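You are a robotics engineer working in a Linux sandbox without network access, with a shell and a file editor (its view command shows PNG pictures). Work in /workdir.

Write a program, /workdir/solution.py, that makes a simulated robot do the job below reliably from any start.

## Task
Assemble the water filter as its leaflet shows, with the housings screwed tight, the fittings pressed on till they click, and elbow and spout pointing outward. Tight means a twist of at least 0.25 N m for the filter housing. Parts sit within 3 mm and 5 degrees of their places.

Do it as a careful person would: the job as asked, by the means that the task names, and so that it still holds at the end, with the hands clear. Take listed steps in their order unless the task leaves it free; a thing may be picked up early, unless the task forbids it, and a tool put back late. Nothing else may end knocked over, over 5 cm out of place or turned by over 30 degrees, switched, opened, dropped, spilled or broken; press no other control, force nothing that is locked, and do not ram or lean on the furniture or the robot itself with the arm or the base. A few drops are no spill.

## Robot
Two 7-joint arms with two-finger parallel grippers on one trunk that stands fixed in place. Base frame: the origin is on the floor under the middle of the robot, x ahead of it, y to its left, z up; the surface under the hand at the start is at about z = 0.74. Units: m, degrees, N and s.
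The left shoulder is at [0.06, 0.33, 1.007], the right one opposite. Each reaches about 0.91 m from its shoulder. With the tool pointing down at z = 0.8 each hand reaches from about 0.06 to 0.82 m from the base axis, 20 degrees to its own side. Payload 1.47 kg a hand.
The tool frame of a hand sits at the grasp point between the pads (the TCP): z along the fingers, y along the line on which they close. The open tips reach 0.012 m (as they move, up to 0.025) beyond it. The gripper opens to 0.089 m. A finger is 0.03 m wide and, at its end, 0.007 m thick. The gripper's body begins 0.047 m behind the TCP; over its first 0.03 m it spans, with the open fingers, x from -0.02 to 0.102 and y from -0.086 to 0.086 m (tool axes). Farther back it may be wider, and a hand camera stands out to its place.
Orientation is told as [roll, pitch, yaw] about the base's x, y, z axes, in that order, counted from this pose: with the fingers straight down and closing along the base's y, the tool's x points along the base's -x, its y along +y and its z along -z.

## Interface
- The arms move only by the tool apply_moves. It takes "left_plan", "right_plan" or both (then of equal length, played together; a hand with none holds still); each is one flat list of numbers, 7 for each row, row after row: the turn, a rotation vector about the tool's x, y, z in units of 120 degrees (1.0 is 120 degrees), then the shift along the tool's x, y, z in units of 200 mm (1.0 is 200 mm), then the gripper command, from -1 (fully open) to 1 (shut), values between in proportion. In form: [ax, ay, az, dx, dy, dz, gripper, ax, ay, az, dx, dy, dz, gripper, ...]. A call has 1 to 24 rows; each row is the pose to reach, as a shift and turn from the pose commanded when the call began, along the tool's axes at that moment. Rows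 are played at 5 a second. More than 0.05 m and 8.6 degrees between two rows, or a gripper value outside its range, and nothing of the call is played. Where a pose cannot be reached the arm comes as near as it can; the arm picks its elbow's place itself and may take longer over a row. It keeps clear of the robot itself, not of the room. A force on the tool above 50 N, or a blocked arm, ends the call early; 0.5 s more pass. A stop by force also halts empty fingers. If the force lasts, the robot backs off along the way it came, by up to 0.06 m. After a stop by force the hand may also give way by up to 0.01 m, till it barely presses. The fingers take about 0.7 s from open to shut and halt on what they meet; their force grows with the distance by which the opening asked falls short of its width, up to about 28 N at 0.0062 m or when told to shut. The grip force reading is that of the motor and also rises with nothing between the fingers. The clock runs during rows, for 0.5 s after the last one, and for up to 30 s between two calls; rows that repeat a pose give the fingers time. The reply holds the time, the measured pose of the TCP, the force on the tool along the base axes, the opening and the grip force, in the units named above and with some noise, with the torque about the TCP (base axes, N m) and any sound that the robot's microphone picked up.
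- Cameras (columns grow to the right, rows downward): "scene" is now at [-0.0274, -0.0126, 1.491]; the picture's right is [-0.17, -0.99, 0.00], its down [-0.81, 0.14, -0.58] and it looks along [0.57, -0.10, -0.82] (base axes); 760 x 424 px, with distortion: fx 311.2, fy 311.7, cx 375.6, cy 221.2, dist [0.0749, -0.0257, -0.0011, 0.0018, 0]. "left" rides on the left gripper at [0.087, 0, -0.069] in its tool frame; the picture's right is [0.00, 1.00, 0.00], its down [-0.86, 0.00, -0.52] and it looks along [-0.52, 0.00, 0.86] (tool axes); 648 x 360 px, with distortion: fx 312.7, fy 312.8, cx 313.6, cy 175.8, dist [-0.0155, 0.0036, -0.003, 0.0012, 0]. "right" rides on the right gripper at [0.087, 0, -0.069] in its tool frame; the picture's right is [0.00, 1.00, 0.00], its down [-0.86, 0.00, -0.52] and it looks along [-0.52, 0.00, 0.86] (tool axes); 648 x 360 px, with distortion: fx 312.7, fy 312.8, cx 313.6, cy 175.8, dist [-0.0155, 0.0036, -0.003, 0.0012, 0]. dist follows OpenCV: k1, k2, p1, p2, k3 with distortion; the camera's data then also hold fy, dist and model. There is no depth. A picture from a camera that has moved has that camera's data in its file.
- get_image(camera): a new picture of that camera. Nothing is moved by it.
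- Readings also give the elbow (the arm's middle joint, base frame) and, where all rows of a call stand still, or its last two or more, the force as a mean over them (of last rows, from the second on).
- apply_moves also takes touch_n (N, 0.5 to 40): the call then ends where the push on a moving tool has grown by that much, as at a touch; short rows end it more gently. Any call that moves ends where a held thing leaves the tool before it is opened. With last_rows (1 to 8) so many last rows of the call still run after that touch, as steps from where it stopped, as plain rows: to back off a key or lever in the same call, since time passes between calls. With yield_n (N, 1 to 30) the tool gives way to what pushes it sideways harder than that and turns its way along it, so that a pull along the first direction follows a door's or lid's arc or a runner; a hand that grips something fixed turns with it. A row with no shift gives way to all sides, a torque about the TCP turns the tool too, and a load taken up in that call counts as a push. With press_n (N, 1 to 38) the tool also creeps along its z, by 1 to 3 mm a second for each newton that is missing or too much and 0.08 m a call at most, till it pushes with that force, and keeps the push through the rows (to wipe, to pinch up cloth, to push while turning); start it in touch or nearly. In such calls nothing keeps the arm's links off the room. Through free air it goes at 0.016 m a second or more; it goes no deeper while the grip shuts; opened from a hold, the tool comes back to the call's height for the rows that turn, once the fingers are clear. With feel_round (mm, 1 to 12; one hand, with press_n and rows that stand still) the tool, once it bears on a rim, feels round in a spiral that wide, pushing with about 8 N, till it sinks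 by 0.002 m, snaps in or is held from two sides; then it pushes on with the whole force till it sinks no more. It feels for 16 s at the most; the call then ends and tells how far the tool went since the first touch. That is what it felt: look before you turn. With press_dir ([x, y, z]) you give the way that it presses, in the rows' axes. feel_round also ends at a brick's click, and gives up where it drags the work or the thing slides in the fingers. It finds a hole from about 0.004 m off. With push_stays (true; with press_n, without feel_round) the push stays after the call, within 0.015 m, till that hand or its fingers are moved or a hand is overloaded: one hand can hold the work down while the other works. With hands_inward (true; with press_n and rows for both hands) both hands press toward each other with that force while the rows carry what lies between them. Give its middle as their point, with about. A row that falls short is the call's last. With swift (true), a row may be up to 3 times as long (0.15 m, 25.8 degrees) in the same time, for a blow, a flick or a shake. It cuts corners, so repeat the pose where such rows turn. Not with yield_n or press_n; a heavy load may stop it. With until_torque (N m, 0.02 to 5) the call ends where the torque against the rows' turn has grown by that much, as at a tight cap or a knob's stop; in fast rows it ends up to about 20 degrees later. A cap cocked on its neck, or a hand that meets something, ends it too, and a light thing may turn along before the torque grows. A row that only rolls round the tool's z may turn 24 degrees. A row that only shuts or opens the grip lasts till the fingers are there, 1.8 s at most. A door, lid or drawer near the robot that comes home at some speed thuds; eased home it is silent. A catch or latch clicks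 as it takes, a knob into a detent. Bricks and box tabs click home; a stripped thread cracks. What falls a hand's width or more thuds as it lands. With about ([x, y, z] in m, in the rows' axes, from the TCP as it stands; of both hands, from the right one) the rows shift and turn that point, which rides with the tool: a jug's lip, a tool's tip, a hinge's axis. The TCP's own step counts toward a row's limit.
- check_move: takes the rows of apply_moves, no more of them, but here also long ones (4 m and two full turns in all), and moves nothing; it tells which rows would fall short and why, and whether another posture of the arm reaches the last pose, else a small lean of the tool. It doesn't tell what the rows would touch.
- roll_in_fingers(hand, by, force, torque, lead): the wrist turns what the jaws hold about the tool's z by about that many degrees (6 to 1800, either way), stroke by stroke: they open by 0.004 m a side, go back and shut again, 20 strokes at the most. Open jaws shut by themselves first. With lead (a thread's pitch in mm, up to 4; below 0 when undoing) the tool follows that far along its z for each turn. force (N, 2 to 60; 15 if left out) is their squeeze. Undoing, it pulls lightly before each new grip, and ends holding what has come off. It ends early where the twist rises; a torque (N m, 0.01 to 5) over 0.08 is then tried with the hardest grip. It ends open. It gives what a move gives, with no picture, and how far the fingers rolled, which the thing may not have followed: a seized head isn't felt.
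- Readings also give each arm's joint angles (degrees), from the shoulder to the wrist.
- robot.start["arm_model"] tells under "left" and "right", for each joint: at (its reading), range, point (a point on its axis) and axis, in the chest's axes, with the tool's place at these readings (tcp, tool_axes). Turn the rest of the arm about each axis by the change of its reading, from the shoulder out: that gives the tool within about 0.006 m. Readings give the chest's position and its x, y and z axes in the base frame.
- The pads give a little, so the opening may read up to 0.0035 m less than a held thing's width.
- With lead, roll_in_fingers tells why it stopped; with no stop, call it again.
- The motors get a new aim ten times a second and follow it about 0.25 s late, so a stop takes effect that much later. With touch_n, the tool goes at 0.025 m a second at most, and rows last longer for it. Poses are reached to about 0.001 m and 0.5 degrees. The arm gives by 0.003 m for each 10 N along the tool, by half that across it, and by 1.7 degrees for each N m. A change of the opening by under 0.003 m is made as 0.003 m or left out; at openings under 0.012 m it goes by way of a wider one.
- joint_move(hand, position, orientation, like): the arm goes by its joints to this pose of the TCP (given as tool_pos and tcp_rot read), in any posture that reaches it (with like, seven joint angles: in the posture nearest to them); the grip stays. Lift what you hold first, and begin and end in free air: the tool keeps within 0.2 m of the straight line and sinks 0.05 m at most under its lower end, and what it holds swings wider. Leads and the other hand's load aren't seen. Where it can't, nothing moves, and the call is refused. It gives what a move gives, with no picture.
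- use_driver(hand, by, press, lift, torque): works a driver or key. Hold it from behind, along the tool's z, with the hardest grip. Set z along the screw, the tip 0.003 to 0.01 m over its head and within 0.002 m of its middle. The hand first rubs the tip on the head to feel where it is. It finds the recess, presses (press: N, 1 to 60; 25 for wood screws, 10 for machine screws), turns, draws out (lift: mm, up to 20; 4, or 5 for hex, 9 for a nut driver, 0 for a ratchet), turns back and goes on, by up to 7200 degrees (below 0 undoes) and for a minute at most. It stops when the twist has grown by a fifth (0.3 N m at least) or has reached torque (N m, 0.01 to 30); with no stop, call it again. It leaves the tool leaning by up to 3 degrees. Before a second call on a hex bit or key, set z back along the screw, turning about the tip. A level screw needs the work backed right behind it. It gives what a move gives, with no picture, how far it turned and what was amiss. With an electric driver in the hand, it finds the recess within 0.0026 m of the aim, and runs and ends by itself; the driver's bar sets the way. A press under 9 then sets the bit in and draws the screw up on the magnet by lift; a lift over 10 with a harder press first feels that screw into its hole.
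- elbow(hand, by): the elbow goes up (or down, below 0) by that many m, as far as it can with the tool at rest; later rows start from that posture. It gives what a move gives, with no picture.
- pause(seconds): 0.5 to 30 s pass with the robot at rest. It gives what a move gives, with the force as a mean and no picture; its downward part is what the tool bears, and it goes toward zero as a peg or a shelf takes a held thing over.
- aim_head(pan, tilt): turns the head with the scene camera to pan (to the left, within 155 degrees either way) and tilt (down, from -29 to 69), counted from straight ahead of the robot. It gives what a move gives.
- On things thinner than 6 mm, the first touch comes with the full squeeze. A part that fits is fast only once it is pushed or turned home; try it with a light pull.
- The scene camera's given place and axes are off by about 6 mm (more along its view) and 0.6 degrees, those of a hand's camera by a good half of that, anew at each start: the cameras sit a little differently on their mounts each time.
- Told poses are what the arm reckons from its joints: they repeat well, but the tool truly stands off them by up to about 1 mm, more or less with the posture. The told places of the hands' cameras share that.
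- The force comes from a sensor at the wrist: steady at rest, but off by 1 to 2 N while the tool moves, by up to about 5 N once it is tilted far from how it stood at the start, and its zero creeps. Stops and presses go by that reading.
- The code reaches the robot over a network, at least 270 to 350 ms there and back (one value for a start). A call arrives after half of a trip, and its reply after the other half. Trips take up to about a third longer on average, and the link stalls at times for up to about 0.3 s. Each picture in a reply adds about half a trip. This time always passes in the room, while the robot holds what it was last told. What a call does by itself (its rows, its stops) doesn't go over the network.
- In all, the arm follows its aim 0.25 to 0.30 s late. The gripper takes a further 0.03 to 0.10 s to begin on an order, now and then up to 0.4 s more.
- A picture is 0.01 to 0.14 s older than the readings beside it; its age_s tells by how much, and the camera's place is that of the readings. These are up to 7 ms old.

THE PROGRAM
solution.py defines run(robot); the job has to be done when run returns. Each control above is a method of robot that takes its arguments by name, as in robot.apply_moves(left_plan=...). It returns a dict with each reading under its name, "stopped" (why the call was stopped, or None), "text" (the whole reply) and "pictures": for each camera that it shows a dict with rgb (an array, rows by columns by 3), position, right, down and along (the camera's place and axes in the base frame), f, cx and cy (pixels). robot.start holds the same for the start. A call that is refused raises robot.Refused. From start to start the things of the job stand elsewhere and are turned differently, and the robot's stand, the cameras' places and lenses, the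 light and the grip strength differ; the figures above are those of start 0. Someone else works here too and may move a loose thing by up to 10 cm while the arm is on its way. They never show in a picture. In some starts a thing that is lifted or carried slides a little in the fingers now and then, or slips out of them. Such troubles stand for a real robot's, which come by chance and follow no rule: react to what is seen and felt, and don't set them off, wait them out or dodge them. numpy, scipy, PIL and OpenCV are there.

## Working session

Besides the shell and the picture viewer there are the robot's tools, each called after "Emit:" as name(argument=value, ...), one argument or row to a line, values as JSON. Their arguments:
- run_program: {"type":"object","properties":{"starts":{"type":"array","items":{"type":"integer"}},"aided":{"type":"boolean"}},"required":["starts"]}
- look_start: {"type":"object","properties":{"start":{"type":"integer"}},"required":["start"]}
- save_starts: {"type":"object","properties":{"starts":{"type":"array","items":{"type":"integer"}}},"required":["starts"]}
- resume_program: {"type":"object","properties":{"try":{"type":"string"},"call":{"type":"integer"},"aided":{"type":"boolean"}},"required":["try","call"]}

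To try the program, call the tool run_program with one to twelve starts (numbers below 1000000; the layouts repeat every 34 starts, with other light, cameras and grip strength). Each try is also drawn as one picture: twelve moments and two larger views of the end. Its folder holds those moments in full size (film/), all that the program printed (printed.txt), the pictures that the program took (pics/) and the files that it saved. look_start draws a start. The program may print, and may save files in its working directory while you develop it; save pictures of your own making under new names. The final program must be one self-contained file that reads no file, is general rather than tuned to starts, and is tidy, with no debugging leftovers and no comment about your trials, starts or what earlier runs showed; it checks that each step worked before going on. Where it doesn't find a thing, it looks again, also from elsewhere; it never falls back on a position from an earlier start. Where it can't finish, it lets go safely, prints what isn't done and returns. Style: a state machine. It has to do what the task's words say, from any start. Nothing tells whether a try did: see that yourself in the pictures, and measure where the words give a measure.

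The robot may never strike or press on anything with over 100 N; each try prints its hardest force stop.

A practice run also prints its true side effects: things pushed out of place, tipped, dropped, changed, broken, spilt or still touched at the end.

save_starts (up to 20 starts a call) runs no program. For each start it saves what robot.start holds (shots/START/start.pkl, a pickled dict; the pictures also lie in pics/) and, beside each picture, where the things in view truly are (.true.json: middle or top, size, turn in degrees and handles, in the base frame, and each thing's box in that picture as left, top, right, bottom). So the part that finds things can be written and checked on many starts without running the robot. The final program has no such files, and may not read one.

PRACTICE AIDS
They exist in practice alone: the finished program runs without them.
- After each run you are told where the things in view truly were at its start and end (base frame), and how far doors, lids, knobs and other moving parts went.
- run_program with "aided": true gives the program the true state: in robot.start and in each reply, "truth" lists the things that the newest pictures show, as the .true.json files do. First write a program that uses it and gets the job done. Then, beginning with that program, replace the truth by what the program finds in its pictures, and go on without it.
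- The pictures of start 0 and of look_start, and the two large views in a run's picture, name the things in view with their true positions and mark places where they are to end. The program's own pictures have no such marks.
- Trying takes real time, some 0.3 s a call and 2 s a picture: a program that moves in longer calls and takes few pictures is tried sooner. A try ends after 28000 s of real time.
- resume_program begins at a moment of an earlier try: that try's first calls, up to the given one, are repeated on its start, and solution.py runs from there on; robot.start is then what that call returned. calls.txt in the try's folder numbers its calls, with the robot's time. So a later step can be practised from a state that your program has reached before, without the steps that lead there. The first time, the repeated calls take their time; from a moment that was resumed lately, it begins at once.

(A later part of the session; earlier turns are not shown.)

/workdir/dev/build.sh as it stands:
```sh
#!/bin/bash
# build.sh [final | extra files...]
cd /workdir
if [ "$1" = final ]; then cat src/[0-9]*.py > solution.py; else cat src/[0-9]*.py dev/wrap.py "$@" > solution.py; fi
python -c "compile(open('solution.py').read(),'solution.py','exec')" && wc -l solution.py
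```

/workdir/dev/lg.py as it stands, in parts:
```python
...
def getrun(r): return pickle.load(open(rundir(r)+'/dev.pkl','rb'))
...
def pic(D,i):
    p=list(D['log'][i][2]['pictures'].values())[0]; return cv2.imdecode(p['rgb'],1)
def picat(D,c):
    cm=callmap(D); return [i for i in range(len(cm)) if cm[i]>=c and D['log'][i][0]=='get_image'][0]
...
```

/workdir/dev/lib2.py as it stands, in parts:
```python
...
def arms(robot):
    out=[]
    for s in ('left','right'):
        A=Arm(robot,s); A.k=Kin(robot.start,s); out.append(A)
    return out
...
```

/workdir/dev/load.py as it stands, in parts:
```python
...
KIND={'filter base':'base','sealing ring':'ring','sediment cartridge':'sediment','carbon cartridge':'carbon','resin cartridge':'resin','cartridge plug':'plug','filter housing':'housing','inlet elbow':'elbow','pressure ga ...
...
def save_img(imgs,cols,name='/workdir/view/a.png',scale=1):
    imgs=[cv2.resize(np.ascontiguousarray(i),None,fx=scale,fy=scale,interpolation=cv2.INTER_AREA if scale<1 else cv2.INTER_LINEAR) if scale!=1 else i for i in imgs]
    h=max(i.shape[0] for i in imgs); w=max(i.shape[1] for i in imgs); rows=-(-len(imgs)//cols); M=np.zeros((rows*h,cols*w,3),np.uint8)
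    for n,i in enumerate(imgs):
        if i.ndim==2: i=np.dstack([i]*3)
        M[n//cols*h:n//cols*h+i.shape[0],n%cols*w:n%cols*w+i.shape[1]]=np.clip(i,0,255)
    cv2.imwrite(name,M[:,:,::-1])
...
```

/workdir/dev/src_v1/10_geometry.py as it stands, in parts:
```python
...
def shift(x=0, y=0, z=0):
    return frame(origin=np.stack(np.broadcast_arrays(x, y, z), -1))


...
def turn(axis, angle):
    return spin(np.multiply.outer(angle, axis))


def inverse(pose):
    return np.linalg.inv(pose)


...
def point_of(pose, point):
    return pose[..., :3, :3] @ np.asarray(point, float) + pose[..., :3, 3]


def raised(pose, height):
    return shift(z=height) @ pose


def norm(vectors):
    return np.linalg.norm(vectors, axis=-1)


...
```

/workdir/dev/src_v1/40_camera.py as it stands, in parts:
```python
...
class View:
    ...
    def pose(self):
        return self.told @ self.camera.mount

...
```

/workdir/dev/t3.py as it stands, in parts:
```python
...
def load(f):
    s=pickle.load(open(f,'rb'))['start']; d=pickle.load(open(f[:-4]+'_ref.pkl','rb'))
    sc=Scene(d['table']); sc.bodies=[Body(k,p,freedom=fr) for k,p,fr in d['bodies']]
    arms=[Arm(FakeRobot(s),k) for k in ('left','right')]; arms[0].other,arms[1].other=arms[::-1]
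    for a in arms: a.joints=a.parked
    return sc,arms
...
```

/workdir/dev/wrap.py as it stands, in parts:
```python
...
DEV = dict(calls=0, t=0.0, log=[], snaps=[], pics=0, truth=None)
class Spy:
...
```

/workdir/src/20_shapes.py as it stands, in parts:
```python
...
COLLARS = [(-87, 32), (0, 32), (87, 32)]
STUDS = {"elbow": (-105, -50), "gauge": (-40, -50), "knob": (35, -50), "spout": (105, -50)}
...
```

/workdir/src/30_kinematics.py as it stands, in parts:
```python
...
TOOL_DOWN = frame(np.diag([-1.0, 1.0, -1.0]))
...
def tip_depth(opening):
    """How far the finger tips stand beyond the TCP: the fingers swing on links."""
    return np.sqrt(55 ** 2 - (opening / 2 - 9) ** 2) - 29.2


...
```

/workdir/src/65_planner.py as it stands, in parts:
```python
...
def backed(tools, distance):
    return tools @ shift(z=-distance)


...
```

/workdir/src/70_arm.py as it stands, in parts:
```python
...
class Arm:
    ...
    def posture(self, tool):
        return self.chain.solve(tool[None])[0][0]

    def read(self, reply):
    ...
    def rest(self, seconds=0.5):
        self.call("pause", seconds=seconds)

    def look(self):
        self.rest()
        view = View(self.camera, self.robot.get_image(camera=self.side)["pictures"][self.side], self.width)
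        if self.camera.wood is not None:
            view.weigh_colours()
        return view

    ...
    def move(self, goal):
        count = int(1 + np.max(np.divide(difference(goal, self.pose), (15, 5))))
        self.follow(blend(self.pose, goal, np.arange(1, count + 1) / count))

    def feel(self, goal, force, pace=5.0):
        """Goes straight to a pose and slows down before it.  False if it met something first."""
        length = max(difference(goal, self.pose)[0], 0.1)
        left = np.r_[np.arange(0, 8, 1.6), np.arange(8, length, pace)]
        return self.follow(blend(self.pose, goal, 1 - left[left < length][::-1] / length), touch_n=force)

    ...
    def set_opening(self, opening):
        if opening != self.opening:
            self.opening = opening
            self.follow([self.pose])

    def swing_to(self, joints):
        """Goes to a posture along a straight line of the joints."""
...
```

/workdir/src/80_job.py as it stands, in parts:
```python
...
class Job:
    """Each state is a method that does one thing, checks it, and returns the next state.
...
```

```bash
cd /workdir && F='snap [0-9]+ (decide|reach|grasp|insert|check|align) $|route room 35 2|the force on the tool changed'; awk '/1107 s call 577/{p=1} p' runs/016_start38/printed.txt | grep -v -E "$F" | cut -c1-180 | awk '/until_torque.: 0.15. turned/{n++; if(n%6!=1) next} {print}' | tail -n +22 | head -130
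```

```text
  1194 s call 624 snap 200 carry  w 23.6
     held sup 0.78 tool [-1.7  0.1  1.4] [ 0.1 -2.9 -0.1] log 628 truth-est [1.1 3.4 1.7] tilt 4/3
     base sup 0.00 [0. 0. 0.] [0.0, 0.0, 0.0]
While in 'align': the base is not where it was
  1207 s call 628 snap 202 recover 
  1212 s call 630 snap 204 hunt missing ['base']
     find base False [] 
  1229 s call 640 snap 206 hunt missing ['base']
     route room 35 None
     route room 20 2
     find base True [637.   20.1 771. ] truth-est [0.  0.9 0. ] tilt 0/0
  1247 s call 650 snap 208 replan 
== right housing step 10 cost 1.3 lean -/40 w56 at [669.9  21.6 974.3] tilt 3
  1247 s call 650 snap 209 carry  w 23.6
     held sup 0.79 tool [-0.1  0.   0.2] [ 0.  -0.5 -0.1] log 654 truth-est [1.8 3.3 1.8] tilt 1/1
     base sup 0.99 [-0. -0. -0.] [-0.0, 0.0, -0.05]
     held sup 0.74 tool [ 0.   0.1 -0.5] [-0.   0.3  0. ] log 659 truth-est [1.9 3.2 1.3] tilt 0/0
     base sup 0.72 [-0.2  0.7  0.6] [-0.13, -0.1, -0.24]
     ! 663 apply_moves {'press_n': 10, 'feel_round': 4} ['the right tool went since the first touch: [-0.0012, -0.0036, -0.0074]', 'stopped in row 4 (right hand): it sank and bears
     {'press_n': 10, 'feel_round': 4} turned 0 moved [-1.2 -3.5 -7.4] F [-0.1 -2.   5.4] Tz 0.19 w 55.5
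  1280 s call 663 snap 212 release height -1.8 F [-1.7  0.   6.4] w 55.5
     base sup 0.65 [ 0.1 -0.2  0.5] [-0.18, 0.03, -0.0]
     confirm housing True sup 0.73 match 0.29 [-0.2 -0.3 -0.4] [ 0.8 -0.7  0. ] truth-est [0.3 1.2 0.4] tilt 0/1
  1286 s call 668 snap 215 screw 
     base sup 0.58 [ 0.1 -1.1 -0. ] [0.15, 0.1, 0.27]
     {'until_torque': 0.15} turned 180 moved [-1.7  4.  -0.8] F [-3.4  2.7  2. ] Tz 0.02 w 56.1
     ! 701 apply_moves {'until_torque': 0.15} ['stopped in row 7 (left hand): the torque grew by the amount asked']
     {'until_torque': 0.15} turned 40 moved [-0.7 -0.1 -0.5] F [1.4 0.2 1.7] Tz -0.33 w 55.5
     ! 705 apply_moves {'until_torque': 0.45} ['stopped in row 3 (left hand): the torque grew by the amount asked']
     {'until_torque': 0.45} turned 3 moved [ 0.   0.  -0.1] F [2.  0.9 2.8] Tz -0.37 w 55.5
     base sup 0.59 [-0.   0.4 -0.6] [-0.22, -0.02, 0.29]
== right housing step 11 cost 1.3 lean 15/15 w56 at [ 692.9 -284.4  810. ] tilt 0
     confirm housing True sup 0.42 match 0.61 [ 0.7 -0.4  0. ] [ 0. -0.  0.] truth-est [ 0.3 -0.2  0. ] tilt 0/0
  1427 s call 719 snap 219 carry  w 56.1
     held sup 0.66 tool [0.2 0.1 0.8] [-0.1  0.3 -0.1] log 723 truth-est [-0.8  0.3  0.2] tilt 0/0
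     base sup 0.68 [-0.6  1.4 -0.6] [0.07, 0.02, -0.21]
     held sup 0.69 tool [ 0.7 -0.4  0.8] [0.3 0.8 0.2] log 728 truth-est [-1.1 -0.8  1.1] tilt 1/1
     base sup 0.62 [-0.2  0.  -1.4] [0.09, 0.14, -0.14]
     ! 732 apply_moves {'press_n': 10, 'feel_round': 4} ['the right tool went since the first touch: [-0.0006, -0.0002, 0.0]', 'stopped in row 4 (right hand): it sank and bears aga
     {'press_n': 10, 'feel_round': 4} turned 0 moved [-1.2 -0.3 -7.7] F [ 1.  -0.7  6.1] Tz 0.05 w 55.5
  1453 s call 732 snap 222 release height 0.3 F [-1.1  0.1  6.5] w 55.5
     base sup 0.69 [-1.1 -1.2 -0.7] [0.12, -0.07, -0.21]
     confirm housing True sup 0.82 match 0.50 [-0.8  0.2 -1.3] [-0.1  0.2  0. ] truth-est [0.9 1.  1.3] tilt 0/0
  1459 s call 737 snap 225 screw 
     base sup 0.54 [-0.3  0.6 -1. ] [-0.14, -0.02, -0.46]
     {'until_torque': 0.15} turned 180 moved [ 0.5 -0.2 -1.3] F [0.8 0.  0.4] Tz 0.06 w 55.5
     ! 769 apply_moves {'until_torque': 0.15} ['stopped in row 7 (right hand): the torque grew by the amount asked']
     ! 773 apply_moves {'until_torque': 0.45} ['stopped in row 3 (right hand): the torque grew by the amount asked']
     {'until_torque': 0.45} turned 3 moved [0.  0.1 0. ] F [ 1.5 -0.3  0.5] Tz 0.03 w 55.5
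     base sup 0.56 [ 0.6  0.1 -1.4] [-0.11, -0.12, 0.07]
== right housing step 9 cost 5.1 lean 14/75 w56 at [ 649.4 -469.   769.2] tilt 89
     confirm housing True sup 0.56 match 0.66 [ 1.3 -0.1  0.3] [-0.6  0.1  0. ] truth-est [ 0.4  2.1 -1.5] tilt 90/90
  1593 s call 786 snap 229 carry  w 55.5
     route room 35 3
     ! 788 joint_move {'hand': 'right'} ['heard: thud', 'stopped (right hand): the held thing left the tool']
While in 'carry': the held thing left the tool
  1597 s call 788 snap 230 recover 
  1599 s call 789 snap 232 hunt missing ['housing']
     route room 35 3
     find housing True [ 677.6 -462.4  772.5] truth-est [ 1.4  1.4 -0.5] tilt 86/85
== right housing step 9 cost 4.1 lean 25/60 w56 at [ 677.6 -462.4  772.5] tilt 85
     confirm housing True sup 0.68 match 0.71 [-0.  -0.5  2.8] [-1.6  0.6  0.1] truth-est [ 1.4  1.9 -3.3] tilt 86/87
While in 'reach': things near the housing are not where they were
  1624 s call 805 snap 235 recover 
== right housing step 9 cost 4.0 lean 27/60 w56 at [ 677.6 -462.9  775.3] tilt 87
     confirm housing True sup 0.72 match 0.71 [ 0.  -0.2  0.3] [-0.1  0.   0.2] truth-est [ 1.4  2.1 -3.6] tilt 86/87
  1643 s call 813 snap 239 carry  w 55.5
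     held sup 0.73 tool [0.2 0.1 1.4] [ 0.  -0.7 -0.1] log 817 truth-est [ 3.2 -1.   2.7] tilt 1/1
     base sup 0.60 [-2.7  0.8 -1. ] [0.04, -0.02, 0.63]
     held sup 0.76 tool [ 0.   0.1 -0.1] [ 0.1  0.7 -0.1] log 820 truth-est [ 3.4 -1.3  3.4] tilt 0/1
     base sup 0.69 [-1.2  1.1 -0.6] [0.03, -0.03, 0.14]
     held sup 0.76 tool [-0.5  0.5  0.3] [-0.  -0.2  0.3] log 825 truth-est [ 2.6 -1.1  2.2] tilt 1/0
     base sup 0.82 [-0.5  1.8 -2. ] [-0.0, 0.05, -0.09]
  1671 s call 828 snap 242 release height -0.4 F [-0.7 -2.2  1. ] w 55.5
     base sup 0.66 [-1.3  0.9 -1.7] [-0.01, 0.11, 0.02]
     confirm housing True sup 0.77 match 0.51 [-0.7 -2.1 -2.3] [0.1 0.7 0. ] truth-est [ 4.9 -1.8  2.3] tilt 0/1
  1675 s call 832 snap 245 screw 
     base sup 0.62 [ 4.3 -5.1 -0.9] [-0.13, 0.05, -0.13]
     {'until_torque': 0.15} turned 180 moved [-0.1  0.4 -1.3] F [ 2.2 -0.4  0.8] Tz -0.01 w 56.1
     ! 865 apply_moves {'until_torque': 0.15} ['stopped in row 3 (left hand): the torque grew by the amount asked']
     ! 869 apply_moves {'until_torque': 0.45} ['stopped in row 5 (left hand): the torque grew by the amount asked']
     {'until_torque': 0.45} turned 7 moved [ 0.   0.  -0.1] F [-1.3  0.8  1.6] Tz -0.23 w 56.1
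     base sup 0.64 [-0.1  0.1 -1.1] [-0.13, 0.1, 0.17]
== right knob step 13 cost 1.8 lean 0/0 w28 at [504.1 -91.4 752. ] tilt 0
     confirm knob True sup 0.94 match 0.77 [-0.4  0.8  0. ] [-0.  -0.  -0.1] truth-est [ 0.3 -0.3  0. ] tilt 0/0
  1813 s call 882 snap 249 carry  w 27.3
     held sup 0.89 tool [-0.4  0.2  0.2] [-0.   2.7 -0. ] log 885 truth-est [-0.4 -1.7  0.6] tilt 0/3
     base sup 0.74 [-0.5  2.5  0.7] [-0.09, -0.15, -0.13]
     held sup 0.87 tool [-0.1  0.1  0. ] [-0.   0.7 -0. ] log 888 truth-est [-0.4 -1.3  0.8] tilt 3/1
     base sup 0.64 [-0.2 -0.1  0.5] [-0.22, -0.1, -0.04]
     held sup 0.87 tool [ 0.2 -0.   0.2] [ 0.   0.1 -0. ] log 892 truth-est [ 0.3 -1.  -0.1] tilt 4/0
     base sup 0.77 [-0.4 -0.2  1.1] [-0.21, -0.2, -0.07]
  1832 s call 895 snap 252 press height 0.3 F [0.1 0.  0.4]
     ! 896 apply_moves {'press_n': 18} ['heard: snap']
     {'press_n': 18} turned 0 moved [ 0.6  0.2 -1.7] F [-6.4 -4.7 15.8] Tz 0.01 w 27.3
  1835 s call 896 snap 253 release height -1.4 F [-7.1 -4.3 15.2] w 27.3
     base sup 0.65 [-0.3  0.3  0.7] [-0.3, 0.05, 0.19]
     confirm knob True sup 0.89 match 0.38 [ 0.6  1.5 -1.6] [-2.8  1.2  0.1] truth-est [ 0.2 -1.7  1.7] tilt 0/3
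== right gauge step 12 cost 1.5 lean 0/0 w34 at [ 503.9 -242.7  765.1] tilt 0
     confirm gauge True sup 0.86 match 0.74 [-0.1  0.8  0. ] [-0.   0.   0.5] truth-est [ 0.2 -1.1 -0.1] tilt 0/0
  1862 s call 912 snap 258 carry  w 33.5
     held sup 0.69 tool [-0.   0.4  0.5] [ 0.2  1.9 -0. ] log 916 truth-est [ 0.5 -1.7  0. ] tilt 0/2
     base sup 0.77 [0.7 0.7 0.5] [0.13, 0.1, -0.27]
     held sup 0.73 tool [-0.1 -0.  -0.1] [ 0.1  0.7 -0. ] log 920 truth-est [ 0.9 -1.4  0.6] tilt 2/0
     base sup 0.79 [ 0.1 -0.1  0.4] [0.07, 0.05, 0.08]
  1880 s call 923 snap 261 press height 1.0 F [-0.1 -0.2  0.6]
     {'press_n': 18} turned 0 moved [ 0.4  0.6 -0.7] F [-6.3 -5.  15.6] Tz 0.03 w 33.5
     ! 925 apply_moves {'press_n': 26} ['heard: snap']
     {'press_n': 26} turned -0 moved [-0.2  0.2 -1.1] F [-11.3  -8.8  24.5] Tz 0.03 w 33.5
  1886 s call 925 snap 262 release height -0.8 F [-12.2  -8.4  24.2] w 33.5
     base sup 0.76 [-0.3  0.3 -0.5] [0.02, -0.15, 0.15]
     confirm gauge False sup 0.86 match -0.01 [ 0.1 -1.3  0.7] [-3.5 -0.7  0. ] truth-est [-0.1 -1.  -0.1] tilt 0/0
     cpu 10 s
== right spout step 15 cost 1.1 lean 1/0 w12 at [ 590.9 -316.6  836.2] tilt 1
     confirm spout True sup 0.65 match 0.44 [-0.4  0.3 -0. ] [ 0.  -0.1  1. ] truth-est [ 0.4  1.3 -0.2] tilt 1/1
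  1924 s call 941 snap 267 carry  w 12.1
     held sup 0.72 tool [-0.5  0.3 -0. ] [-0.2 -0.1  0. ] log 944 
     base sup 0.63 [ 0.1 -2.  -1.3] [-0.26, 0.17, -0.22]
     held sup 0.71 tool [-0.1  0.1  0.2] [ 0.5 -0.3  0. ] log 948 
     base sup 0.65 [-0.1 -0.1 -1.4] [-0.24, 0.18, 0.07]
  1942 s call 951 snap 270 press height 3.0 F [0.1 0.1 1.2]
     {'press_n': 18} turned -0 moved [ 1.2  0.6 -0.6] F [-2.8 -1.8 15.1] Tz 0.03 w 12.1
     ! 953 apply_moves {'press_n': 26} ['heard: snap']
     {'press_n': 26} turned 0 moved [-0.3 -0.1 -0.9] F [-7.2 -4.  24.1] Tz 0.03 w 12.1
  1947 s call 953 snap 271 release height 1.4 F [-8.2 -3.6 23.9] w 12.1
     base sup 0.66 [ 0.1  1.  -0.8] [-0.17, 0.09, -0.04]
     confirm spout True sup 0.63 match 0.60 [ 1.1 -1.5 -0.4] [0.6 0.1 0.5] 
     cpu 8 s
== right elbow ASIDE [448.  125.2 749.5] tilt 90 cost 4.7 lean 12/15 w32 at [ 815.2 -412.8  750.2] tilt 92
     confirm elbow True sup 0.87 match 0.88 [-0.6  0.2 -0.6] [ 2.2  3.1 -0.4] truth-est [ 0.4 -0.4 -0.6] tilt 90/90
```

```bash
cd /workdir && python - <<'EOF'
exec(open('/workdir/dev/lg.py').read())
D=getrun('016_start38'); ims=[pic(D,picat(D,421))]
D=getrun('016_start34'); ims+=[pic(D,picat(D,341))]
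D=getrun('016_start43'); ims+=[pic(D,picat(D,88)),pic(D,picat(D,92))]
save_img(ims,2)
EOF
```

```text
(no output)
```

View /workdir/view/a.png

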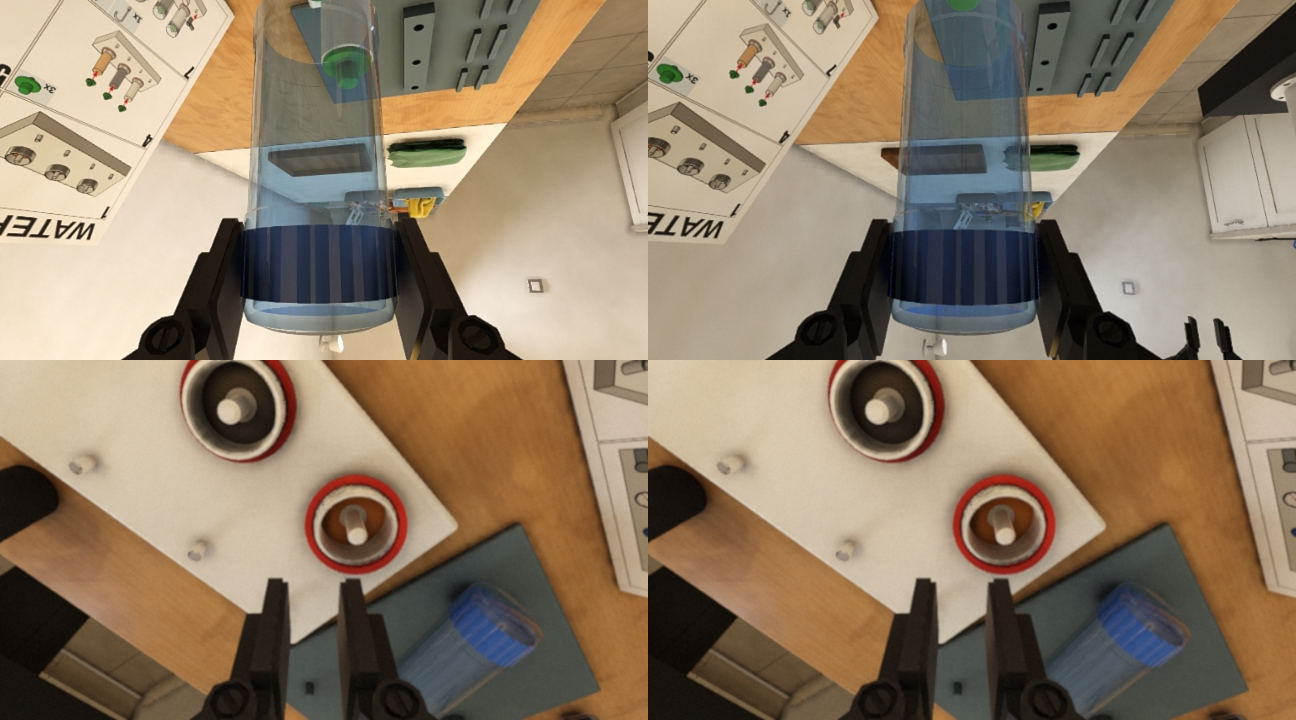

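```bash
cd /workdir && cat dev/truth.py; python - <<'EOF'
exec(open('/workdir/dev/load.py').read())
import json
for s in range(34):
    T={}
    for f in glob.glob('shots/%d/pics/*.true.json'%s):
        j=json.load(open(f)); j=j if isinstance(j,list) else j.get('things',j)
        for t in j:
            if 'centre' in t: T[(t['name'],tuple(t['centre']))]=t
    sh=np.array([[60,330],[60,-330]])
    b=[t for t in T.values() if t['name']=='filter base'][0]; B=shift(1000*b['centre'][0],1000*b['centre'][1],740)@turn(Z,b['yaw'])
    sp=lambda p:int(norm(p[:2]-sh).min())
    far=sorted([(sp(1000*np.array(t['centre'])),t['name'].split()[-1][:4] if 'cartridge'!=t['name'].split()[-1] else t['name'][:4],t['tilt']) for t in T.values() if t['name'] in KIND and t['name']!='filter base'])[::-1][:3]
    print(s,B[:2,3],b['yaw'],'collars',[sp(point_of(B,(*c,0))) for c in COLLARS],'studs',[sp(point_of(B,(*c,0))) for c in STUDS.values()],far,len(T))
EOF
```

```text
import json
def things(i):
    out=[]
    for c in ['scene','left','right']:
        for t in json.load(open(f'/workdir/shots/{i}/pics/000_{c}.true.json'))['things']:
            if not any(o['name']==t['name'] and o['centre']==t['centre'] for o in out): out.append(t)
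    return out
if __name__=='__main__':
    import collections
    by=collections.defaultdict(list)
    for i in range(34):
        for t in things(i): by[t['name']].append((i,t))
    for n,l in by.items():
        print(n,l[0][1]['size'],len(l), set(k for _,t in l for k in t))
        if n=='sealing ring':
            print('   ',' '.join(f"{i}:{t['centre']}" for i,t in l[::3]))
        else:
            print('   ',' '.join(f"{i}:({t['centre'][0]*1000:.0f},{t['centre'][1]*1000:.0f},{t['centre'][2]*1000:.0f})y{t['yaw']:.0f}t{t['tilt']}" for i,t in l))
0 [ 512. -115.] 22.0 collars [417, 503, 589] studs [395, 460, 535, 604] [(600, 'plug', 0), (568, 'sedi', 0), (562, 'hous', 90)] 16
1 [613. -49.] 97.0 collars [565, 590, 590] studs [642, 655, 679, 648] [(747, 'hous', 90), (702, 'resi', 0), (648, 'plug', 0)] 16
2 [672.   4.] -2.0 collars [601, 679, 760] studs [581, 637, 704, 768] [(805, 'elbo', 90), (797, 'hous', 89), (735, 'sedi', 0)] 16
3 [485.  34.] 172.0 collars [599, 533, 459] studs [596, 534, 464, 401] [(614, 'plug', 0), (538, 'elbo', 90), (534, 'hous', 90)] 16
4 [637.  22.] -90.0 collars [647, 682, 664] studs [564, 591, 614, 582] [(759, 'elbo', 90), (757, 'carb', 46), (635, 'hous', 0)] 16
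5 [ 506. -186.] -91.0 collars [532, 499, 479] studs [469, 437, 410, 396] [(668, 'hous', 90), (596, 'sedi', 0), (592, 'resi', 0)] 16
6 [628.   9.] -90.0 collars [644, 680, 650] studs [561, 589, 600, 568] [(756, 'plug', 0), (701, 'hous', 84), (700, 'resi', 0)] 16
7 [526. -25.] 177.0 collars [613, 538, 468] studs [652, 594, 529, 471] [(707, 'resi', 0), (703, 'plug', 0), (621, 'carb', 0)] 16
8 [573.  11.] -84.0 collars [582, 629, 610] studs [502, 540, 555, 527] [(752, 'resi', 0), (739, 'carb', 0), (730, 'hous', 86)] 16
9 [608.   6.] -83.0 collars [615, 662, 642] studs [535, 572, 582, 558] [(638, 'plug', 0), (636, 'plug', 0), (608, 'hous', 90)] 16
10 [531.  -6.] -178.0 collars [632, 555, 481] studs [639, 583, 520, 465] [(657, 'plug', 0), (628, 'knob', 0), (601, 'sedi', 0)] 16
11 [ 426. -122.] -180.0 collars [485, 406, 329] studs [537, 481, 419, 366] [(625, 'resi', 58), (552, 'plug', 0), (538, 'sedi', 0)] 16
12 [636. -36.] -1.0 collars [589, 662, 738] studs [530, 588, 656, 721] [(749, 'carb', 0), (661, 'resi', 0), (635, 'hous', 95)] 16
13 [562.   5.] 125.0 collars [580, 571, 505] studs [664, 654, 587, 526] [(758, 'elbo', 90), (725, 'resi', 0), (693, 'plug', 56)] 16
14 [580. 121.] -176.0 collars [652, 575, 500] studs [639, 577, 507, 444] [(745, 'plug', 0), (745, 'hous', 90), (652, 'plug', 0)] 16
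15 [ 499. -119.] -91.0 collars [558, 515, 485] studs [503, 464, 426, 401] [(628, 'resi', 0), (554, 'plug', 0), (538, 'hous', 90)] 16
16 [660.   2.] -98.0 collars [689, 711, 664] studs [605, 623, 624, 585] [(756, 'resi', 90), (636, 'sedi', 0), (619, 'hous', 90)] 16
17 [610.  40.] -1.0 collars [529, 608, 688] studs [548, 601, 665, 727] [(848, 'resi', 0), (767, 'hous', 90), (682, 'sedi', 0)] 16
18 [484.   5.] -100.0 collars [530, 562, 503] studs [446, 471, 481, 429] [(648, 'elbo', 90), (633, 'resi', 0), (585, 'hous', 90)] 16
19 [645.  24.] -87.0 collars [649, 687, 677] studs [567, 596, 623, 594] [(730, 'resi', 0), (648, 'hous', 90), (623, 'hous', 90)] 16
20 [668.  21.] 98.0 collars [643, 656, 608] studs [718, 735, 705, 672] [(819, 'elbo', 90), (721, 'resi', 90), (685, 'sedi', 0)] 16
21 [566.  16.] -91.0 collars [585, 623, 595] studs [502, 532, 551, 514] [(616, 'hous', 94), (606, 'plug', 0), (585, 'sedi', 0)] 16
22 [520.   5.] -90.0 collars [546, 589, 550] studs [465, 499, 508, 470] [(654, 'carb', 0), (622, 'hous', 90), (545, 'plug', 0)] 16
23 [473. -35.] 0.0 collars [461, 526, 597] studs [393, 446, 510, 573] [(639, 'resi', 0), (623, 'hous', 90), (543, 'sedi', 0)] 16
24 [ 555. -104.] -91.0 collars [613, 573, 543] studs [554, 519, 484, 459] [(558, 'plug', 0), (541, 'hous', 90), (532, 'plug', 0)] 16
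25 [605.  20.] -80.0 collars [602, 651, 650] studs [523, 562, 588, 566] [(781, 'elbo', 90), (756, 'carb', 90), (695, 'sedi', 0)] 16
26 [531.   7.] 54.0 collars [486, 539, 548] studs [501, 560, 622, 632] [(691, 'hous', 94), (602, 'hous', 0), (595, 'plug', 0)] 16
27 [610.  50.] -100.0 collars [629, 647, 635] studs [545, 558, 581, 560] [(768, 'elbo', 90), (683, 'hous', 90), (660, 'plug', 0)] 16
28 [643. -36.] -88.0 collars [672, 682, 652] studs [591, 624, 592, 568] [(735, 'knob', 0), (715, 'plug', 0), (651, 'elbo', 90)] 16
29 [589.  17.] -87.0 collars [599, 641, 623] studs [518, 550, 571, 540] [(668, 'resi', 0), (609, 'sedi', 0), (588, 'hous', 90)] 16
30 [569.  53.] -74.0 collars [547, 602, 642] studs [471, 515, 571, 558] [(745, 'knob', 0), (726, 'plug', 0), (671, 'hous', 94)] 16
31 [570.   5.] -90.0 collars [591, 631, 596] studs [509, 541, 549, 514] [(678, 'hous', 86), (639, 'plug', 0), (591, 'hous', 0)] 16
32 [548. -72.] -148.0 collars [641, 555, 469] studs [628, 590, 515, 445] [(731, 'knob', 0), (617, 'sedi', 0), (616, 'hous', 89)] 16
33 [652.  12.] -90.0 collars [665, 700, 674] studs [582, 609, 622, 591] [(718, 'resi', 0), (663, 'sedi', 0), (655, 'hous', 94)] 16
```

```bash
cd /workdir && cat > /tmp/ringtest.py <<'EOF'

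def run(robot):
    spy=Spy(robot); job=Job(spy); a=job.arms[0]
    def say(t): print(t,a.pose[:3,3],a.force,'w%.1f'%(a.width))
    def shot(n):
        cv2.imwrite(n+'.png',a.look().rgb[:,:,::-1])
        r=[t for t in DEV['truth'] if 'ring' in t['name'] and norm(1000*np.array(t['centre'])-a.pose[:3,3])<130]
        t=min(r,key=lambda t:norm(1000*np.array(t['centre'])-a.pose[:3,3])); print('   ',t['centre'],t['tilt'],t['yaw'],'in tool',point_of(inverse(a.pose),1000*np.array(t['centre']))); return t
    a.other.swing_to(a.other.parked)
    for k,(y,lean,off,cy) in enumerate(((218,0,2.5,92),(305,10,-2.5,5),(392,18,0,-82))):
      try:
        G=shift(-18.35)@turn(Y,-lean)@turn(Z,90)@TOOL_DOWN@shift(y=0,z=-tip_depth(9))
        G=G@shift(y=4.6*np.sign(-G[0,1]))
        T=shift(470,y,756)@G; S=shift(602+off,cy,776)@turn(Z,-25)@G
        a.set_opening(22); a.swing_to(a.posture(backed(T,60))); a.feel(backed(T,-3),3); say('down'); print('   depth',(inverse(T)@a.pose)[:3,3])
        a.set_opening(0); a.rest(); say('shut')
        a.move(raised(T,70)); say('up'); shot('r%d_0'%k)
        for _ in range(2): a.swing_to(a.posture(raised(T,150)@turn(Z,40))); a.swing_to(a.posture(raised(S,80)))
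        a.move(raised(S,30));say('swung'); shot('r%d_1'%k)
        a.feel(S,3,1.6); say('on'); a.set_opening(18); a.move(backed(S,80)); t=shot('r%d_2'%k)
        if t['tilt']>5:
            c=1000*np.array(t['centre']); az=-25+(180 if off>0 else 0)
            H=shift(602,cy,796)@turn(Z,az)@shift(30)@turn(Z,90 if off>0 else -90)@TOOL_DOWN@shift(z=-tip_depth(0))
            a.set_opening(0); a.move(raised(H,40)); a.feel(raised(H,-2),2); say('tamp1'); H=shift(*(point_of(turn(Z,az),(3,0,0))))@H
            a.feel(raised(H,-13),5); say('tamp2'); a.move(raised(H,60)); shot('r%d_3'%k)
      except Mishap as e: print(e); a.move(raised(a.pose,50))
    pickle.dump(DEV, open('dev.pkl', 'wb'))
EOF
dev/build.sh /tmp/ringtest.py
```

```text
2340 solution.py
```

Emit:
run_program(
  starts=[31,65,99],
  aided=true,
)

```text
start 31: the program ran to its end; ended at 167 s after 85 calls; force stops 0; side effects: none; picture: runs/019_start31/film.png
truly, at the start (base frame, m): filter base middle [0.57, 0.005, 0.771], turned -90.0 degrees; sealing ring middle [0.47, 0.392, 0.758], turned -90.0 degrees; sediment cartridge middle [0.63, 0.308, 0.798], turned 67.0 degrees; cartridge plug middle [0.555, 0.375, 0.765], turned -90.0 degrees; sealing ring middle [0.47, 0.305, 0.758], turned -90.0 degrees; carbon cartridge middle [0.377, 0.33, 0.79], turned 46.0 degrees; cartridge plug middle [0.555, 0.305, 0.765], turned -90.0 degrees; sealing ring middle [0.47, 0.218, 0.758], turned -90.0 degrees; resin cartridge middle [0.428, 0.049, 0.79], turned 2.0 degrees; cartridge plug middle [0.677, 0.16, 0.755], turned 176.0 degrees; filter housing middle [0.547, -0.455, 0.772], turned -90.0 degrees; filter housing middle [0.65, -0.295, 0.81], turned -90.0 degrees; filter housing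 middle [0.719, -0.168, 0.772], turned -17.0 degrees; inlet elbow middle [0.642, -0.411, 0.755], turned 30.0 degrees; pressure gauge middle [0.465, -0.295, 0.765], turned -90.0 degrees; flow knob middle [0.452, -0.042, 0.752], turned -151.0 degrees
truly, at the end (base frame, m): filter base middle [0.57, 0.005, 0.771], turned -90.0 degrees; sealing ring middle [0.602, -0.082, 0.787], turned -112.0 degrees; sediment cartridge middle [0.63, 0.308, 0.798], turned 67.0 degrees; sealing ring middle [0.47, 0.305, 0.758], turned -90.0 degrees; carbon cartridge middle [0.377, 0.33, 0.79], turned 46.0 degrees; cartridge plug middle [0.555, 0.305, 0.765], turned -90.0 degrees; sealing ring middle [0.605, 0.091, 0.791], turned -116.0 degrees; resin cartridge middle [0.37, 0.131, 0.79], turned 30.0 degrees; cartridge plug middle [0.677, 0.16, 0.755], turned 176.0 degrees; filter housing middle [0.547, -0.455, 0.772], turned -90.0 degrees; filter housing middle [0.65, -0.295, 0.81], turned -90.0 degrees; filter housing middle [0.719, -0.168, 0.772], turned -17.0 degrees; inlet elbow middle [0.642, -0.411, 0.755], turned 30.0 degrees; pressure gauge middle [0.465, -0.295, 0.765], turned -90.0 degrees; flow knob middle [0.452, -0.042, 0.752], turned -151.0 degrees; filter spout middle [0.55, -0.335, 0.836], turned 90.0 degrees
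force on the tool changed by as much as was asked']
down [439.9 304.7 801.2] [ 0.1 -0.1  0.1] w22.1
   depth [  0.3  -0.9 -20.9]
shut [439.9 304.7 801.2] [-0.   0.  -0.2] w0.0
up [442.8 305.3 849.2] [-0.1  0.1 -0.2] w0.0
    [0.47, 0.305, 0.758] 0 -90.0 in tool [ -0.1 -10.8  94.8]
swung [575.   15.2 830.7] [-0.1  0.1 -0.3] w0.0
    [0.605, 0.091, 0.791] 26 -116.0 in tool [-81.2  11.7  38.2]
     ! 45 apply_moves {'touch_n': 3} ['stopped in row 10 (left hand): the force on the tool changed by as much as was asked']
on [574.7  15.4 817.9] [-0.1  0.1  0.2] w0.0
    [0.605, 0.091, 0.791] 26 -116.0 in tool [-79.9   5.5  88.8]
     ! 52 apply_moves {} ['left hand out of reach, approached as far as the arm can: row 2 (row 2: joint 7 at its end (1 is at the shoulder); short by 0.004 m and 6.0 degrees)']
     ! 53 apply_moves {'touch_n': 2} ['left hand out of reach, approached as far as the arm can: row 1 (row 1: joint 7 at its end (1 is at the shoulder); short by 0.005 m and 5.0 degrees)']
tamp1 [608.2   3.4 866.4] [-0.1  0.3 -0.2] w0.0
     ! 54 apply_moves {'touch_n': 5} ['left hand out of reach, approached as far as the arm can: row 2 (row 2: joint 7 at its end (1 is at the shoulder); short by 0.006 m and 5.0 degrees)']
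tamp2 [607.9   4.1 865.5] [ 0.   0.3 -0.3] w0.0
     ! 55 apply_moves {} ['left hand out of reach, approached as far as the arm can: row 1 (row 1: joint 7 at its end (1 is at the shoulder); short by 0.003 m and 5.0 degrees)']
    [0.605, 0.091, 0.791] 26 -116.0 in tool [81.6 44.4 67.2]
     ! 60 apply_moves {'touch_n': 3} ['stopped in row 17 (left hand): the force on the tool changed by as much as was asked']
down [440.8 392.5 777.2] [-0.4  0.1  0.4] w22.1
   depth [-0.5 -0.8  2.1]
shut [441.2 391.9 778.4] [1.  1.3 2.2] w9.6
up [438.5 392.3 847.4] [-0.4  0.  -0.4] w9.6
    [0.468, 0.392, 0.828] 1 -90.0 in tool [  0.1 -21.9  27.3]
swung [574.1 -69.  829.4] [-0.4  0.  -0.4] w9.6
    [0.6, -0.082, 0.81] 1 -114.0 in tool [  0.8 -21.9  27.3]
     ! 73 apply_moves {'touch_n': 3} ['stopped in row 10 (left hand): the force on the tool changed by as much as was asked']
on [574.5 -69.5 816.4] [-0.1 -0.1  0. ] w9.6
    [0.602, -0.082, 0.788] 12 -113.0 in tool [  0.4 -26.1 100. ]
tamp1 [629.6 -93.5 819.3] [-0.2  0.   0.2] w0.0
     ! 82 apply_moves {'touch_n': 5} ['stopped in row 6 (left hand): the force on the tool changed by as much as was asked']
tamp2 [631.3 -96.  811.2] [0.  0.5 1.3] w0.0
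    [0.602, -0.082, 0.787] 9 -112.0 in tool [ -0.9 -32.8  93.9]

start 65: the program ran to its end; ended at 167 s after 85 calls; force stops 0; side effects: none; picture: runs/019_start65/film.png
truly, at the start (base frame, m): filter base middle [0.57, 0.005, 0.771], turned -90.0 degrees; sealing ring middle [0.47, 0.392, 0.758], turned -90.0 degrees; sediment cartridge middle [0.63, 0.308, 0.798], turned 67.0 degrees; cartridge plug middle [0.555, 0.375, 0.765], turned -90.0 degrees; sealing ring middle [0.47, 0.305, 0.758], turned -90.0 degrees; carbon cartridge middle [0.377, 0.33, 0.79], turned 46.0 degrees; cartridge plug middle [0.555, 0.305, 0.765], turned -90.0 degrees; sealing ring middle [0.47, 0.218, 0.758], turned -90.0 degrees; resin cartridge middle [0.428, 0.049, 0.79], turned 2.0 degrees; cartridge plug middle [0.677, 0.16, 0.755], turned 176.0 degrees; filter housing middle [0.547, -0.455, 0.772], turned -90.0 degrees; filter housing middle [0.65, -0.295, 0.81], turned -90.0 degrees; filter housing middle [0.719, -0.168, 0.772], turned -17.0 degrees; inlet elbow middle [0.642, -0.411, 0.755], turned 30.0 degrees; pressure gauge middle [0.465, -0.295, 0.765], turned -90.0 degrees; flow knob middle [0.452, -0.042, 0.752], turned -151.0 degrees
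truly, at the end (base frame, m): filter base middle [0.57, 0.005, 0.771], turned -90.0 degrees; sealing ring middle [0.602, -0.082, 0.789], turned -114.0 degrees; sediment cartridge middle [0.63, 0.308, 0.798], turned 67.0 degrees; sealing ring middle [0.47, 0.305, 0.758], turned -90.0 degrees; carbon cartridge middle [0.377, 0.33, 0.79], turned 46.0 degrees; cartridge plug middle [0.555, 0.305, 0.765], turned -90.0 degrees; sealing ring middle [0.604, 0.092, 0.791], turned -112.0 degrees; resin cartridge middle [0.38, 0.195, 0.758], turned 12.0 degrees; cartridge plug middle [0.677, 0.16, 0.755], turned 176.0 degrees; filter housing middle [0.547, -0.455, 0.772], turned -90.0 degrees; filter housing middle [0.65, -0.295, 0.81], turned -90.0 degrees; filter housing middle [0.719, -0.168, 0.772], turned -17.0 degrees; inlet elbow middle [0.642, -0.411, 0.755], turned 30.0 degrees; pressure gauge middle [0.465, -0.295, 0.765], turned -90.0 degrees; flow knob middle [0.452, -0.042, 0.752], turned -151.0 degrees; filter spout middle [0.55, -0.335, 0.836], turned 90.0 degrees
d): the force on the tool changed by as much as was asked']
down [440.1 305.2 801. ] [0.  0.2 0.4] w22.1
   depth [ -0.2  -1.  -20.7]
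shut [439.9 305.2 801.1] [ 0.1  0.3 -0.4] w0.0
up [442.4 305.2 850.8] [ 0.4  0.2 -0.4] w0.0
    [0.47, 0.305, 0.758] 0 -90.0 in tool [ -0.  -11.   95.8]
swung [574.4  16.5 830.8] [ 0.4 -0.1 -0.1] w0.0
    [0.604, 0.092, 0.791] 26 -112.0 in tool [-81.1  11.8  38.4]
     ! 45 apply_moves {'touch_n': 3} ['stopped in row 11 (left hand): the force on the tool changed by as much as was asked']
on [574.2  16.7 817.3] [0.4 0.  0.1] w0.0
    [0.604, 0.092, 0.791] 26 -112.0 in tool [-79.6   7.5  89.1]
     ! 52 apply_moves {} ['left hand out of reach, approached as far as the arm can: row 2 (row 2: joint 7 at its end (1 is at the shoulder); short by 0.002 m and 6.0 degrees)']
     ! 53 apply_moves {'touch_n': 2} ['left hand out of reach, approached as far as the arm can: row 1 (row 1: joint 7 at its end (1 is at the shoulder); short by 0.005 m and 5.0 degrees)']
tamp1 [608.3   2.6 866.3] [ 1.  -0.1  0.1] w0.0
     ! 54 apply_moves {'touch_n': 5} ['left hand out of reach, approached as far as the arm can: row 2 (row 2: joint 7 at its end (1 is at the shoulder); short by 0.006 m and 5.0 degrees)']
tamp2 [606.9   1.8 865. ] [ 0.2  0.  -0.2] w0.0
     ! 55 apply_moves {} ['left hand out of reach, approached as far as the arm can: row 1 (row 1: joint 7 at its end (1 is at the shoulder); short by 0.003 m and 5.0 degrees)']
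    [0.604, 0.092, 0.791] 26 -112.0 in tool [84.7 45.6 66.4]
     ! 60 apply_moves {'touch_n': 3} ['stopped in row 16 (left hand): the force on the tool changed by as much as was asked']
down [439.6 392.6 776.8] [0.1 0.2 0.6] w22.1
   depth [-0.6  0.4  2.1]
shut [440.8 392.1 778. ] [1.8 0.1 2.1] w9.7
up [438.8 392.3 848.6] [0.3 0.3 0. ] w9.7
    [0.468, 0.392, 0.831] 4 -90.0 in tool [  0.3 -22.4  25.4]
swung [574.1 -69.1 828.4] [ 0.2  0.4 -0.4] w9.7
    [0.601, -0.082, 0.811] 4 -114.0 in tool [  0.5 -23.   25.8]
     ! 73 apply_moves {'touch_n': 3} ['stopped in row 11 (left hand): the force on the tool changed by as much as was asked']
on [574.2 -69.3 815.9] [0.4 0.2 0.2] w9.7
    [0.602, -0.082, 0.789] 14 -114.0 in tool [ -0.7 -26.2  98.3]
tamp1 [629.3 -95.6 819.6] [ 0.2  0.  -0.3] w0.0
     ! 82 apply_moves {'touch_n': 5} ['stopped in row 5 (left hand): the force on the tool changed by as much as was asked']
tamp2 [631.5 -96.1 815.4] [ 2.3 -0.2  0.4] w0.0
    [0.602, -0.082, 0.789] 16 -114.0 in tool [ -0.9 -31.3  91.5]

start 99: the program ran to its end; ended at 164 s after 85 calls; force stops 0; side effects: filter resin on the floor; picture: runs/019_start99/film.png
truly, at the start (base frame, m): filter base middle [0.57, 0.005, 0.771], turned -90.0 degrees; sealing ring middle [0.47, 0.392, 0.758], turned -90.0 degrees; sediment cartridge middle [0.63, 0.308, 0.798], turned 67.0 degrees; cartridge plug middle [0.555, 0.375, 0.765], turned -90.0 degrees; sealing ring middle [0.47, 0.305, 0.758], turned -90.0 degrees; carbon cartridge middle [0.377, 0.33, 0.79], turned 46.0 degrees; cartridge plug middle [0.555, 0.305, 0.765], turned -90.0 degrees; sealing ring middle [0.47, 0.218, 0.758], turned -90.0 degrees; resin cartridge middle [0.428, 0.049, 0.79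], turned 2.0 degrees; cartridge plug middle [0.677, 0.16, 0.755], turned 176.0 degrees; filter housing middle [0.547, -0.455, 0.772], turned -90.0 degrees; filter housing middle [0.65, -0.295, 0.81], turned -90.0 degrees; filter housing middle [0.719, -0.168, 0.772], turned -17.0 degrees; inlet elbow middle [0.642, -0.411, 0.755], turned 30.0 degrees; pressure gauge middle [0.465, -0.295, 0.765], turned -90.0 degrees; flow knob middle [0.452, -0.042, 0.752], turned -151.0 degrees
truly, at the end (base frame, m): filter base middle [0.57, 0.005, 0.771], turned -90.0 degrees; sealing ring middle [0.602, -0.082, 0.789], turned -116.0 degrees; sediment cartridge middle [0.63, 0.308, 0.798], turned 67.0 degrees; sealing ring middle [0.47, 0.305, 0.758], turned -90.0 degrees; carbon cartridge middle [0.377, 0.33, 0.79], turned 46.0 degrees; cartridge plug middle [0.555, 0.305, 0.765], turned -90.0 degrees; sealing ring middle [0.605, 0.09, 0.791], turned -118.0 degrees; resin cartridge middle [0.106, 0.272, 0.018], turned -16.0 degrees; cartridge plug middle [0.677, 0.16, 0.755], turned 176.0 degrees; filter housing middle [0.547, -0.455, 0.772], turned -90.0 degrees; filter housing middle [0.65, -0.295, 0.81], turned -90.0 degrees; filter housing middle [0.719, -0.168, 0.772], turned -17.0 degrees; inlet elbow middle [0.642, -0.411, 0.755], turned 30.0 degrees; pressure gauge middle [0.465, -0.295, 0.765], turned -90.0 degrees; flow knob middle [0.452, -0.042, 0.752], turned -151.0 degrees; filter spout middle [0.55, -0.335, 0.836], turned 90.0 degrees
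wn [439.  304.7 801.2] [0.2 0.1 0.3] w22.1
   depth [  0.3   0.  -21.1]
shut [439.  304.7 801.3] [-0.1 -0.1 -0.3] w0.0
up [442.5 305.5 850.2] [ 0.   0.  -0.3] w0.0
    [0.47, 0.305, 0.758] 0 -90.0 in tool [  0.5 -11.5  95.2]
swung [574.9  15.4 830.7] [-0.2  0.2 -0.2] w0.0
    [0.605, 0.09, 0.791] 26 -118.0 in tool [-80.4  11.2  38.2]
     ! 45 apply_moves {'touch_n': 3} ['stopped in row 10 (left hand): the force on the tool changed by as much as was asked']
on [574.3  15.8 817.2] [ 0.2  0.  -0.1] w0.0
    [0.605, 0.09, 0.791] 26 -118.0 in tool [-79.2   4.9  88.7]
     ! 52 apply_moves {} ['left hand out of reach, approached as far as the arm can: row 2 (row 2: joint 7 at its end (1 is at the shoulder); short by 0.002 m and 6.0 degrees)']
     ! 53 apply_moves {'touch_n': 2} ['left hand out of reach, approached as far as the arm can: row 1 (row 1: joint 7 at its end (1 is at the shoulder); short by 0.005 m and 5.0 degrees)']
tamp1 [608.3   1.9 866.9] [-0.2  0.  -0.4] w0.0
     ! 54 apply_moves {'touch_n': 5} ['left hand out of reach, approached as far as the arm can: row 2 (row 2: joint 7 at its end (1 is at the shoulder); short by 0.006 m and 5.0 degrees)']
tamp2 [608.3   1.7 866.7] [ 0.1  0.2 -0.2] w0.0
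     ! 55 apply_moves {} ['left hand out of reach, approached as far as the arm can: row 1 (row 1: joint 7 at its end (1 is at the shoulder); short by 0.003 m and 5.0 degrees)']
    [0.605, 0.09, 0.791] 26 -118.0 in tool [82.4 44.7 68.5]
     ! 59 joint_move {'hand': 'left'} ['heard: thud, thud']
     ! 60 apply_moves {'touch_n': 3} ['stopped in row 17 (left hand): the force on the tool changed by as much as was asked']
down [439.8 392.1 776.8] [-0.1  0.1  0.2] w22.1
   depth [-0.1  0.2  2.2]
shut [440.3 391.7 777.6] [ 1.4 -0.1  1.9] w10.1
up [438.7 392.6 847.7] [-0.2  0.2 -0.9] w9.7
    [0.469, 0.392, 0.83] 1 -92.0 in tool [  0.6 -23.5  26.5]
swung [573.7 -69.2 828.4] [-0.2  0.4 -0.4] w9.7
    [0.6, -0.083, 0.81] 1 -116.0 in tool [  1.4 -22.4  26.7]
     ! 73 apply_moves {'touch_n': 3} ['stopped in row 11 (left hand): the force on the tool changed by as much as was asked']
on [574.3 -69.1 815.7] [0.1 0.3 0. ] w9.7
    [0.602, -0.082, 0.79] 16 -116.0 in tool [  0.  -25.8  98.2]
tamp1 [629.4 -94.5 819.4] [0.2 0.  0.4] w0.0
     ! 82 apply_moves {'touch_n': 5} ['stopped in row 5 (left hand): the force on the tool changed by as much as was asked']
tamp2 [631.6 -95.  815.4] [ 2.6 -0.1  0.5] w0.0
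    [0.602, -0.082, 0.789] 15 -116.0 in tool [  0.1 -31.3  91.9]
```

```bash
cd /workdir && python - <<'EOF'
exec(open('/workdir/dev/lg.py').read())
ims=[]
for r in ('019_start31','019_start65'):
    for n in ('r0_2','r2_1','r2_2','r2_3'): ims.append(cv2.imread('runs/%s/%s.png'%(r,n))[40:300,170:490,::-1])
save_img(ims,4,scale=1.2)
EOF
grep -v '!' runs/019_start31/printed.txt | head -16
```

```text
down [447.3 217.3 781.5] [ 0.  -0.1  0.2] w21.6
   depth [ 0.7 -0.2  0.1]
shut [447.1 217.3 781.6] [-0.1 -0.1  0.1] w9.1
up [446.9 218.5 851.2] [-0.1 -0.2 -0.3] w9.1
    [0.47, 0.218, 0.828] 1 -92.0 in tool [  0.5 -23.   22.8]
swung [584.  102.2 831.9] [ 0.2  0.  -0.1] w9.1
    [0.605, 0.092, 0.809] 1 -117.0 in tool [  0.3 -23.4  23. ]
on [583.8 101.9 820. ] [-0.1  0.3  0.3] w9.1
    [0.604, 0.092, 0.79] 24 -118.0 in tool [ -0.3 -22.1  91.3]
tamp1 [574.8 104.2 824.8] [-0.4  0.  -0.1] w0.0
tamp2 [573.1 106.8 816.2] [-0.2  0.6  0.4] w0.0
    [0.605, 0.091, 0.791] 26 -116.0 in tool [ 1.9 34.7 89.9]
down [439.9 304.7 801.2] [ 0.1 -0.1  0.1] w22.1
   depth [  0.3  -0.9 -20.9]
shut [439.9 304.7 801.2] [-0.   0.  -0.2] w0.0
up [442.8 305.3 849.2] [-0.1  0.1 -0.2] w0.0
```

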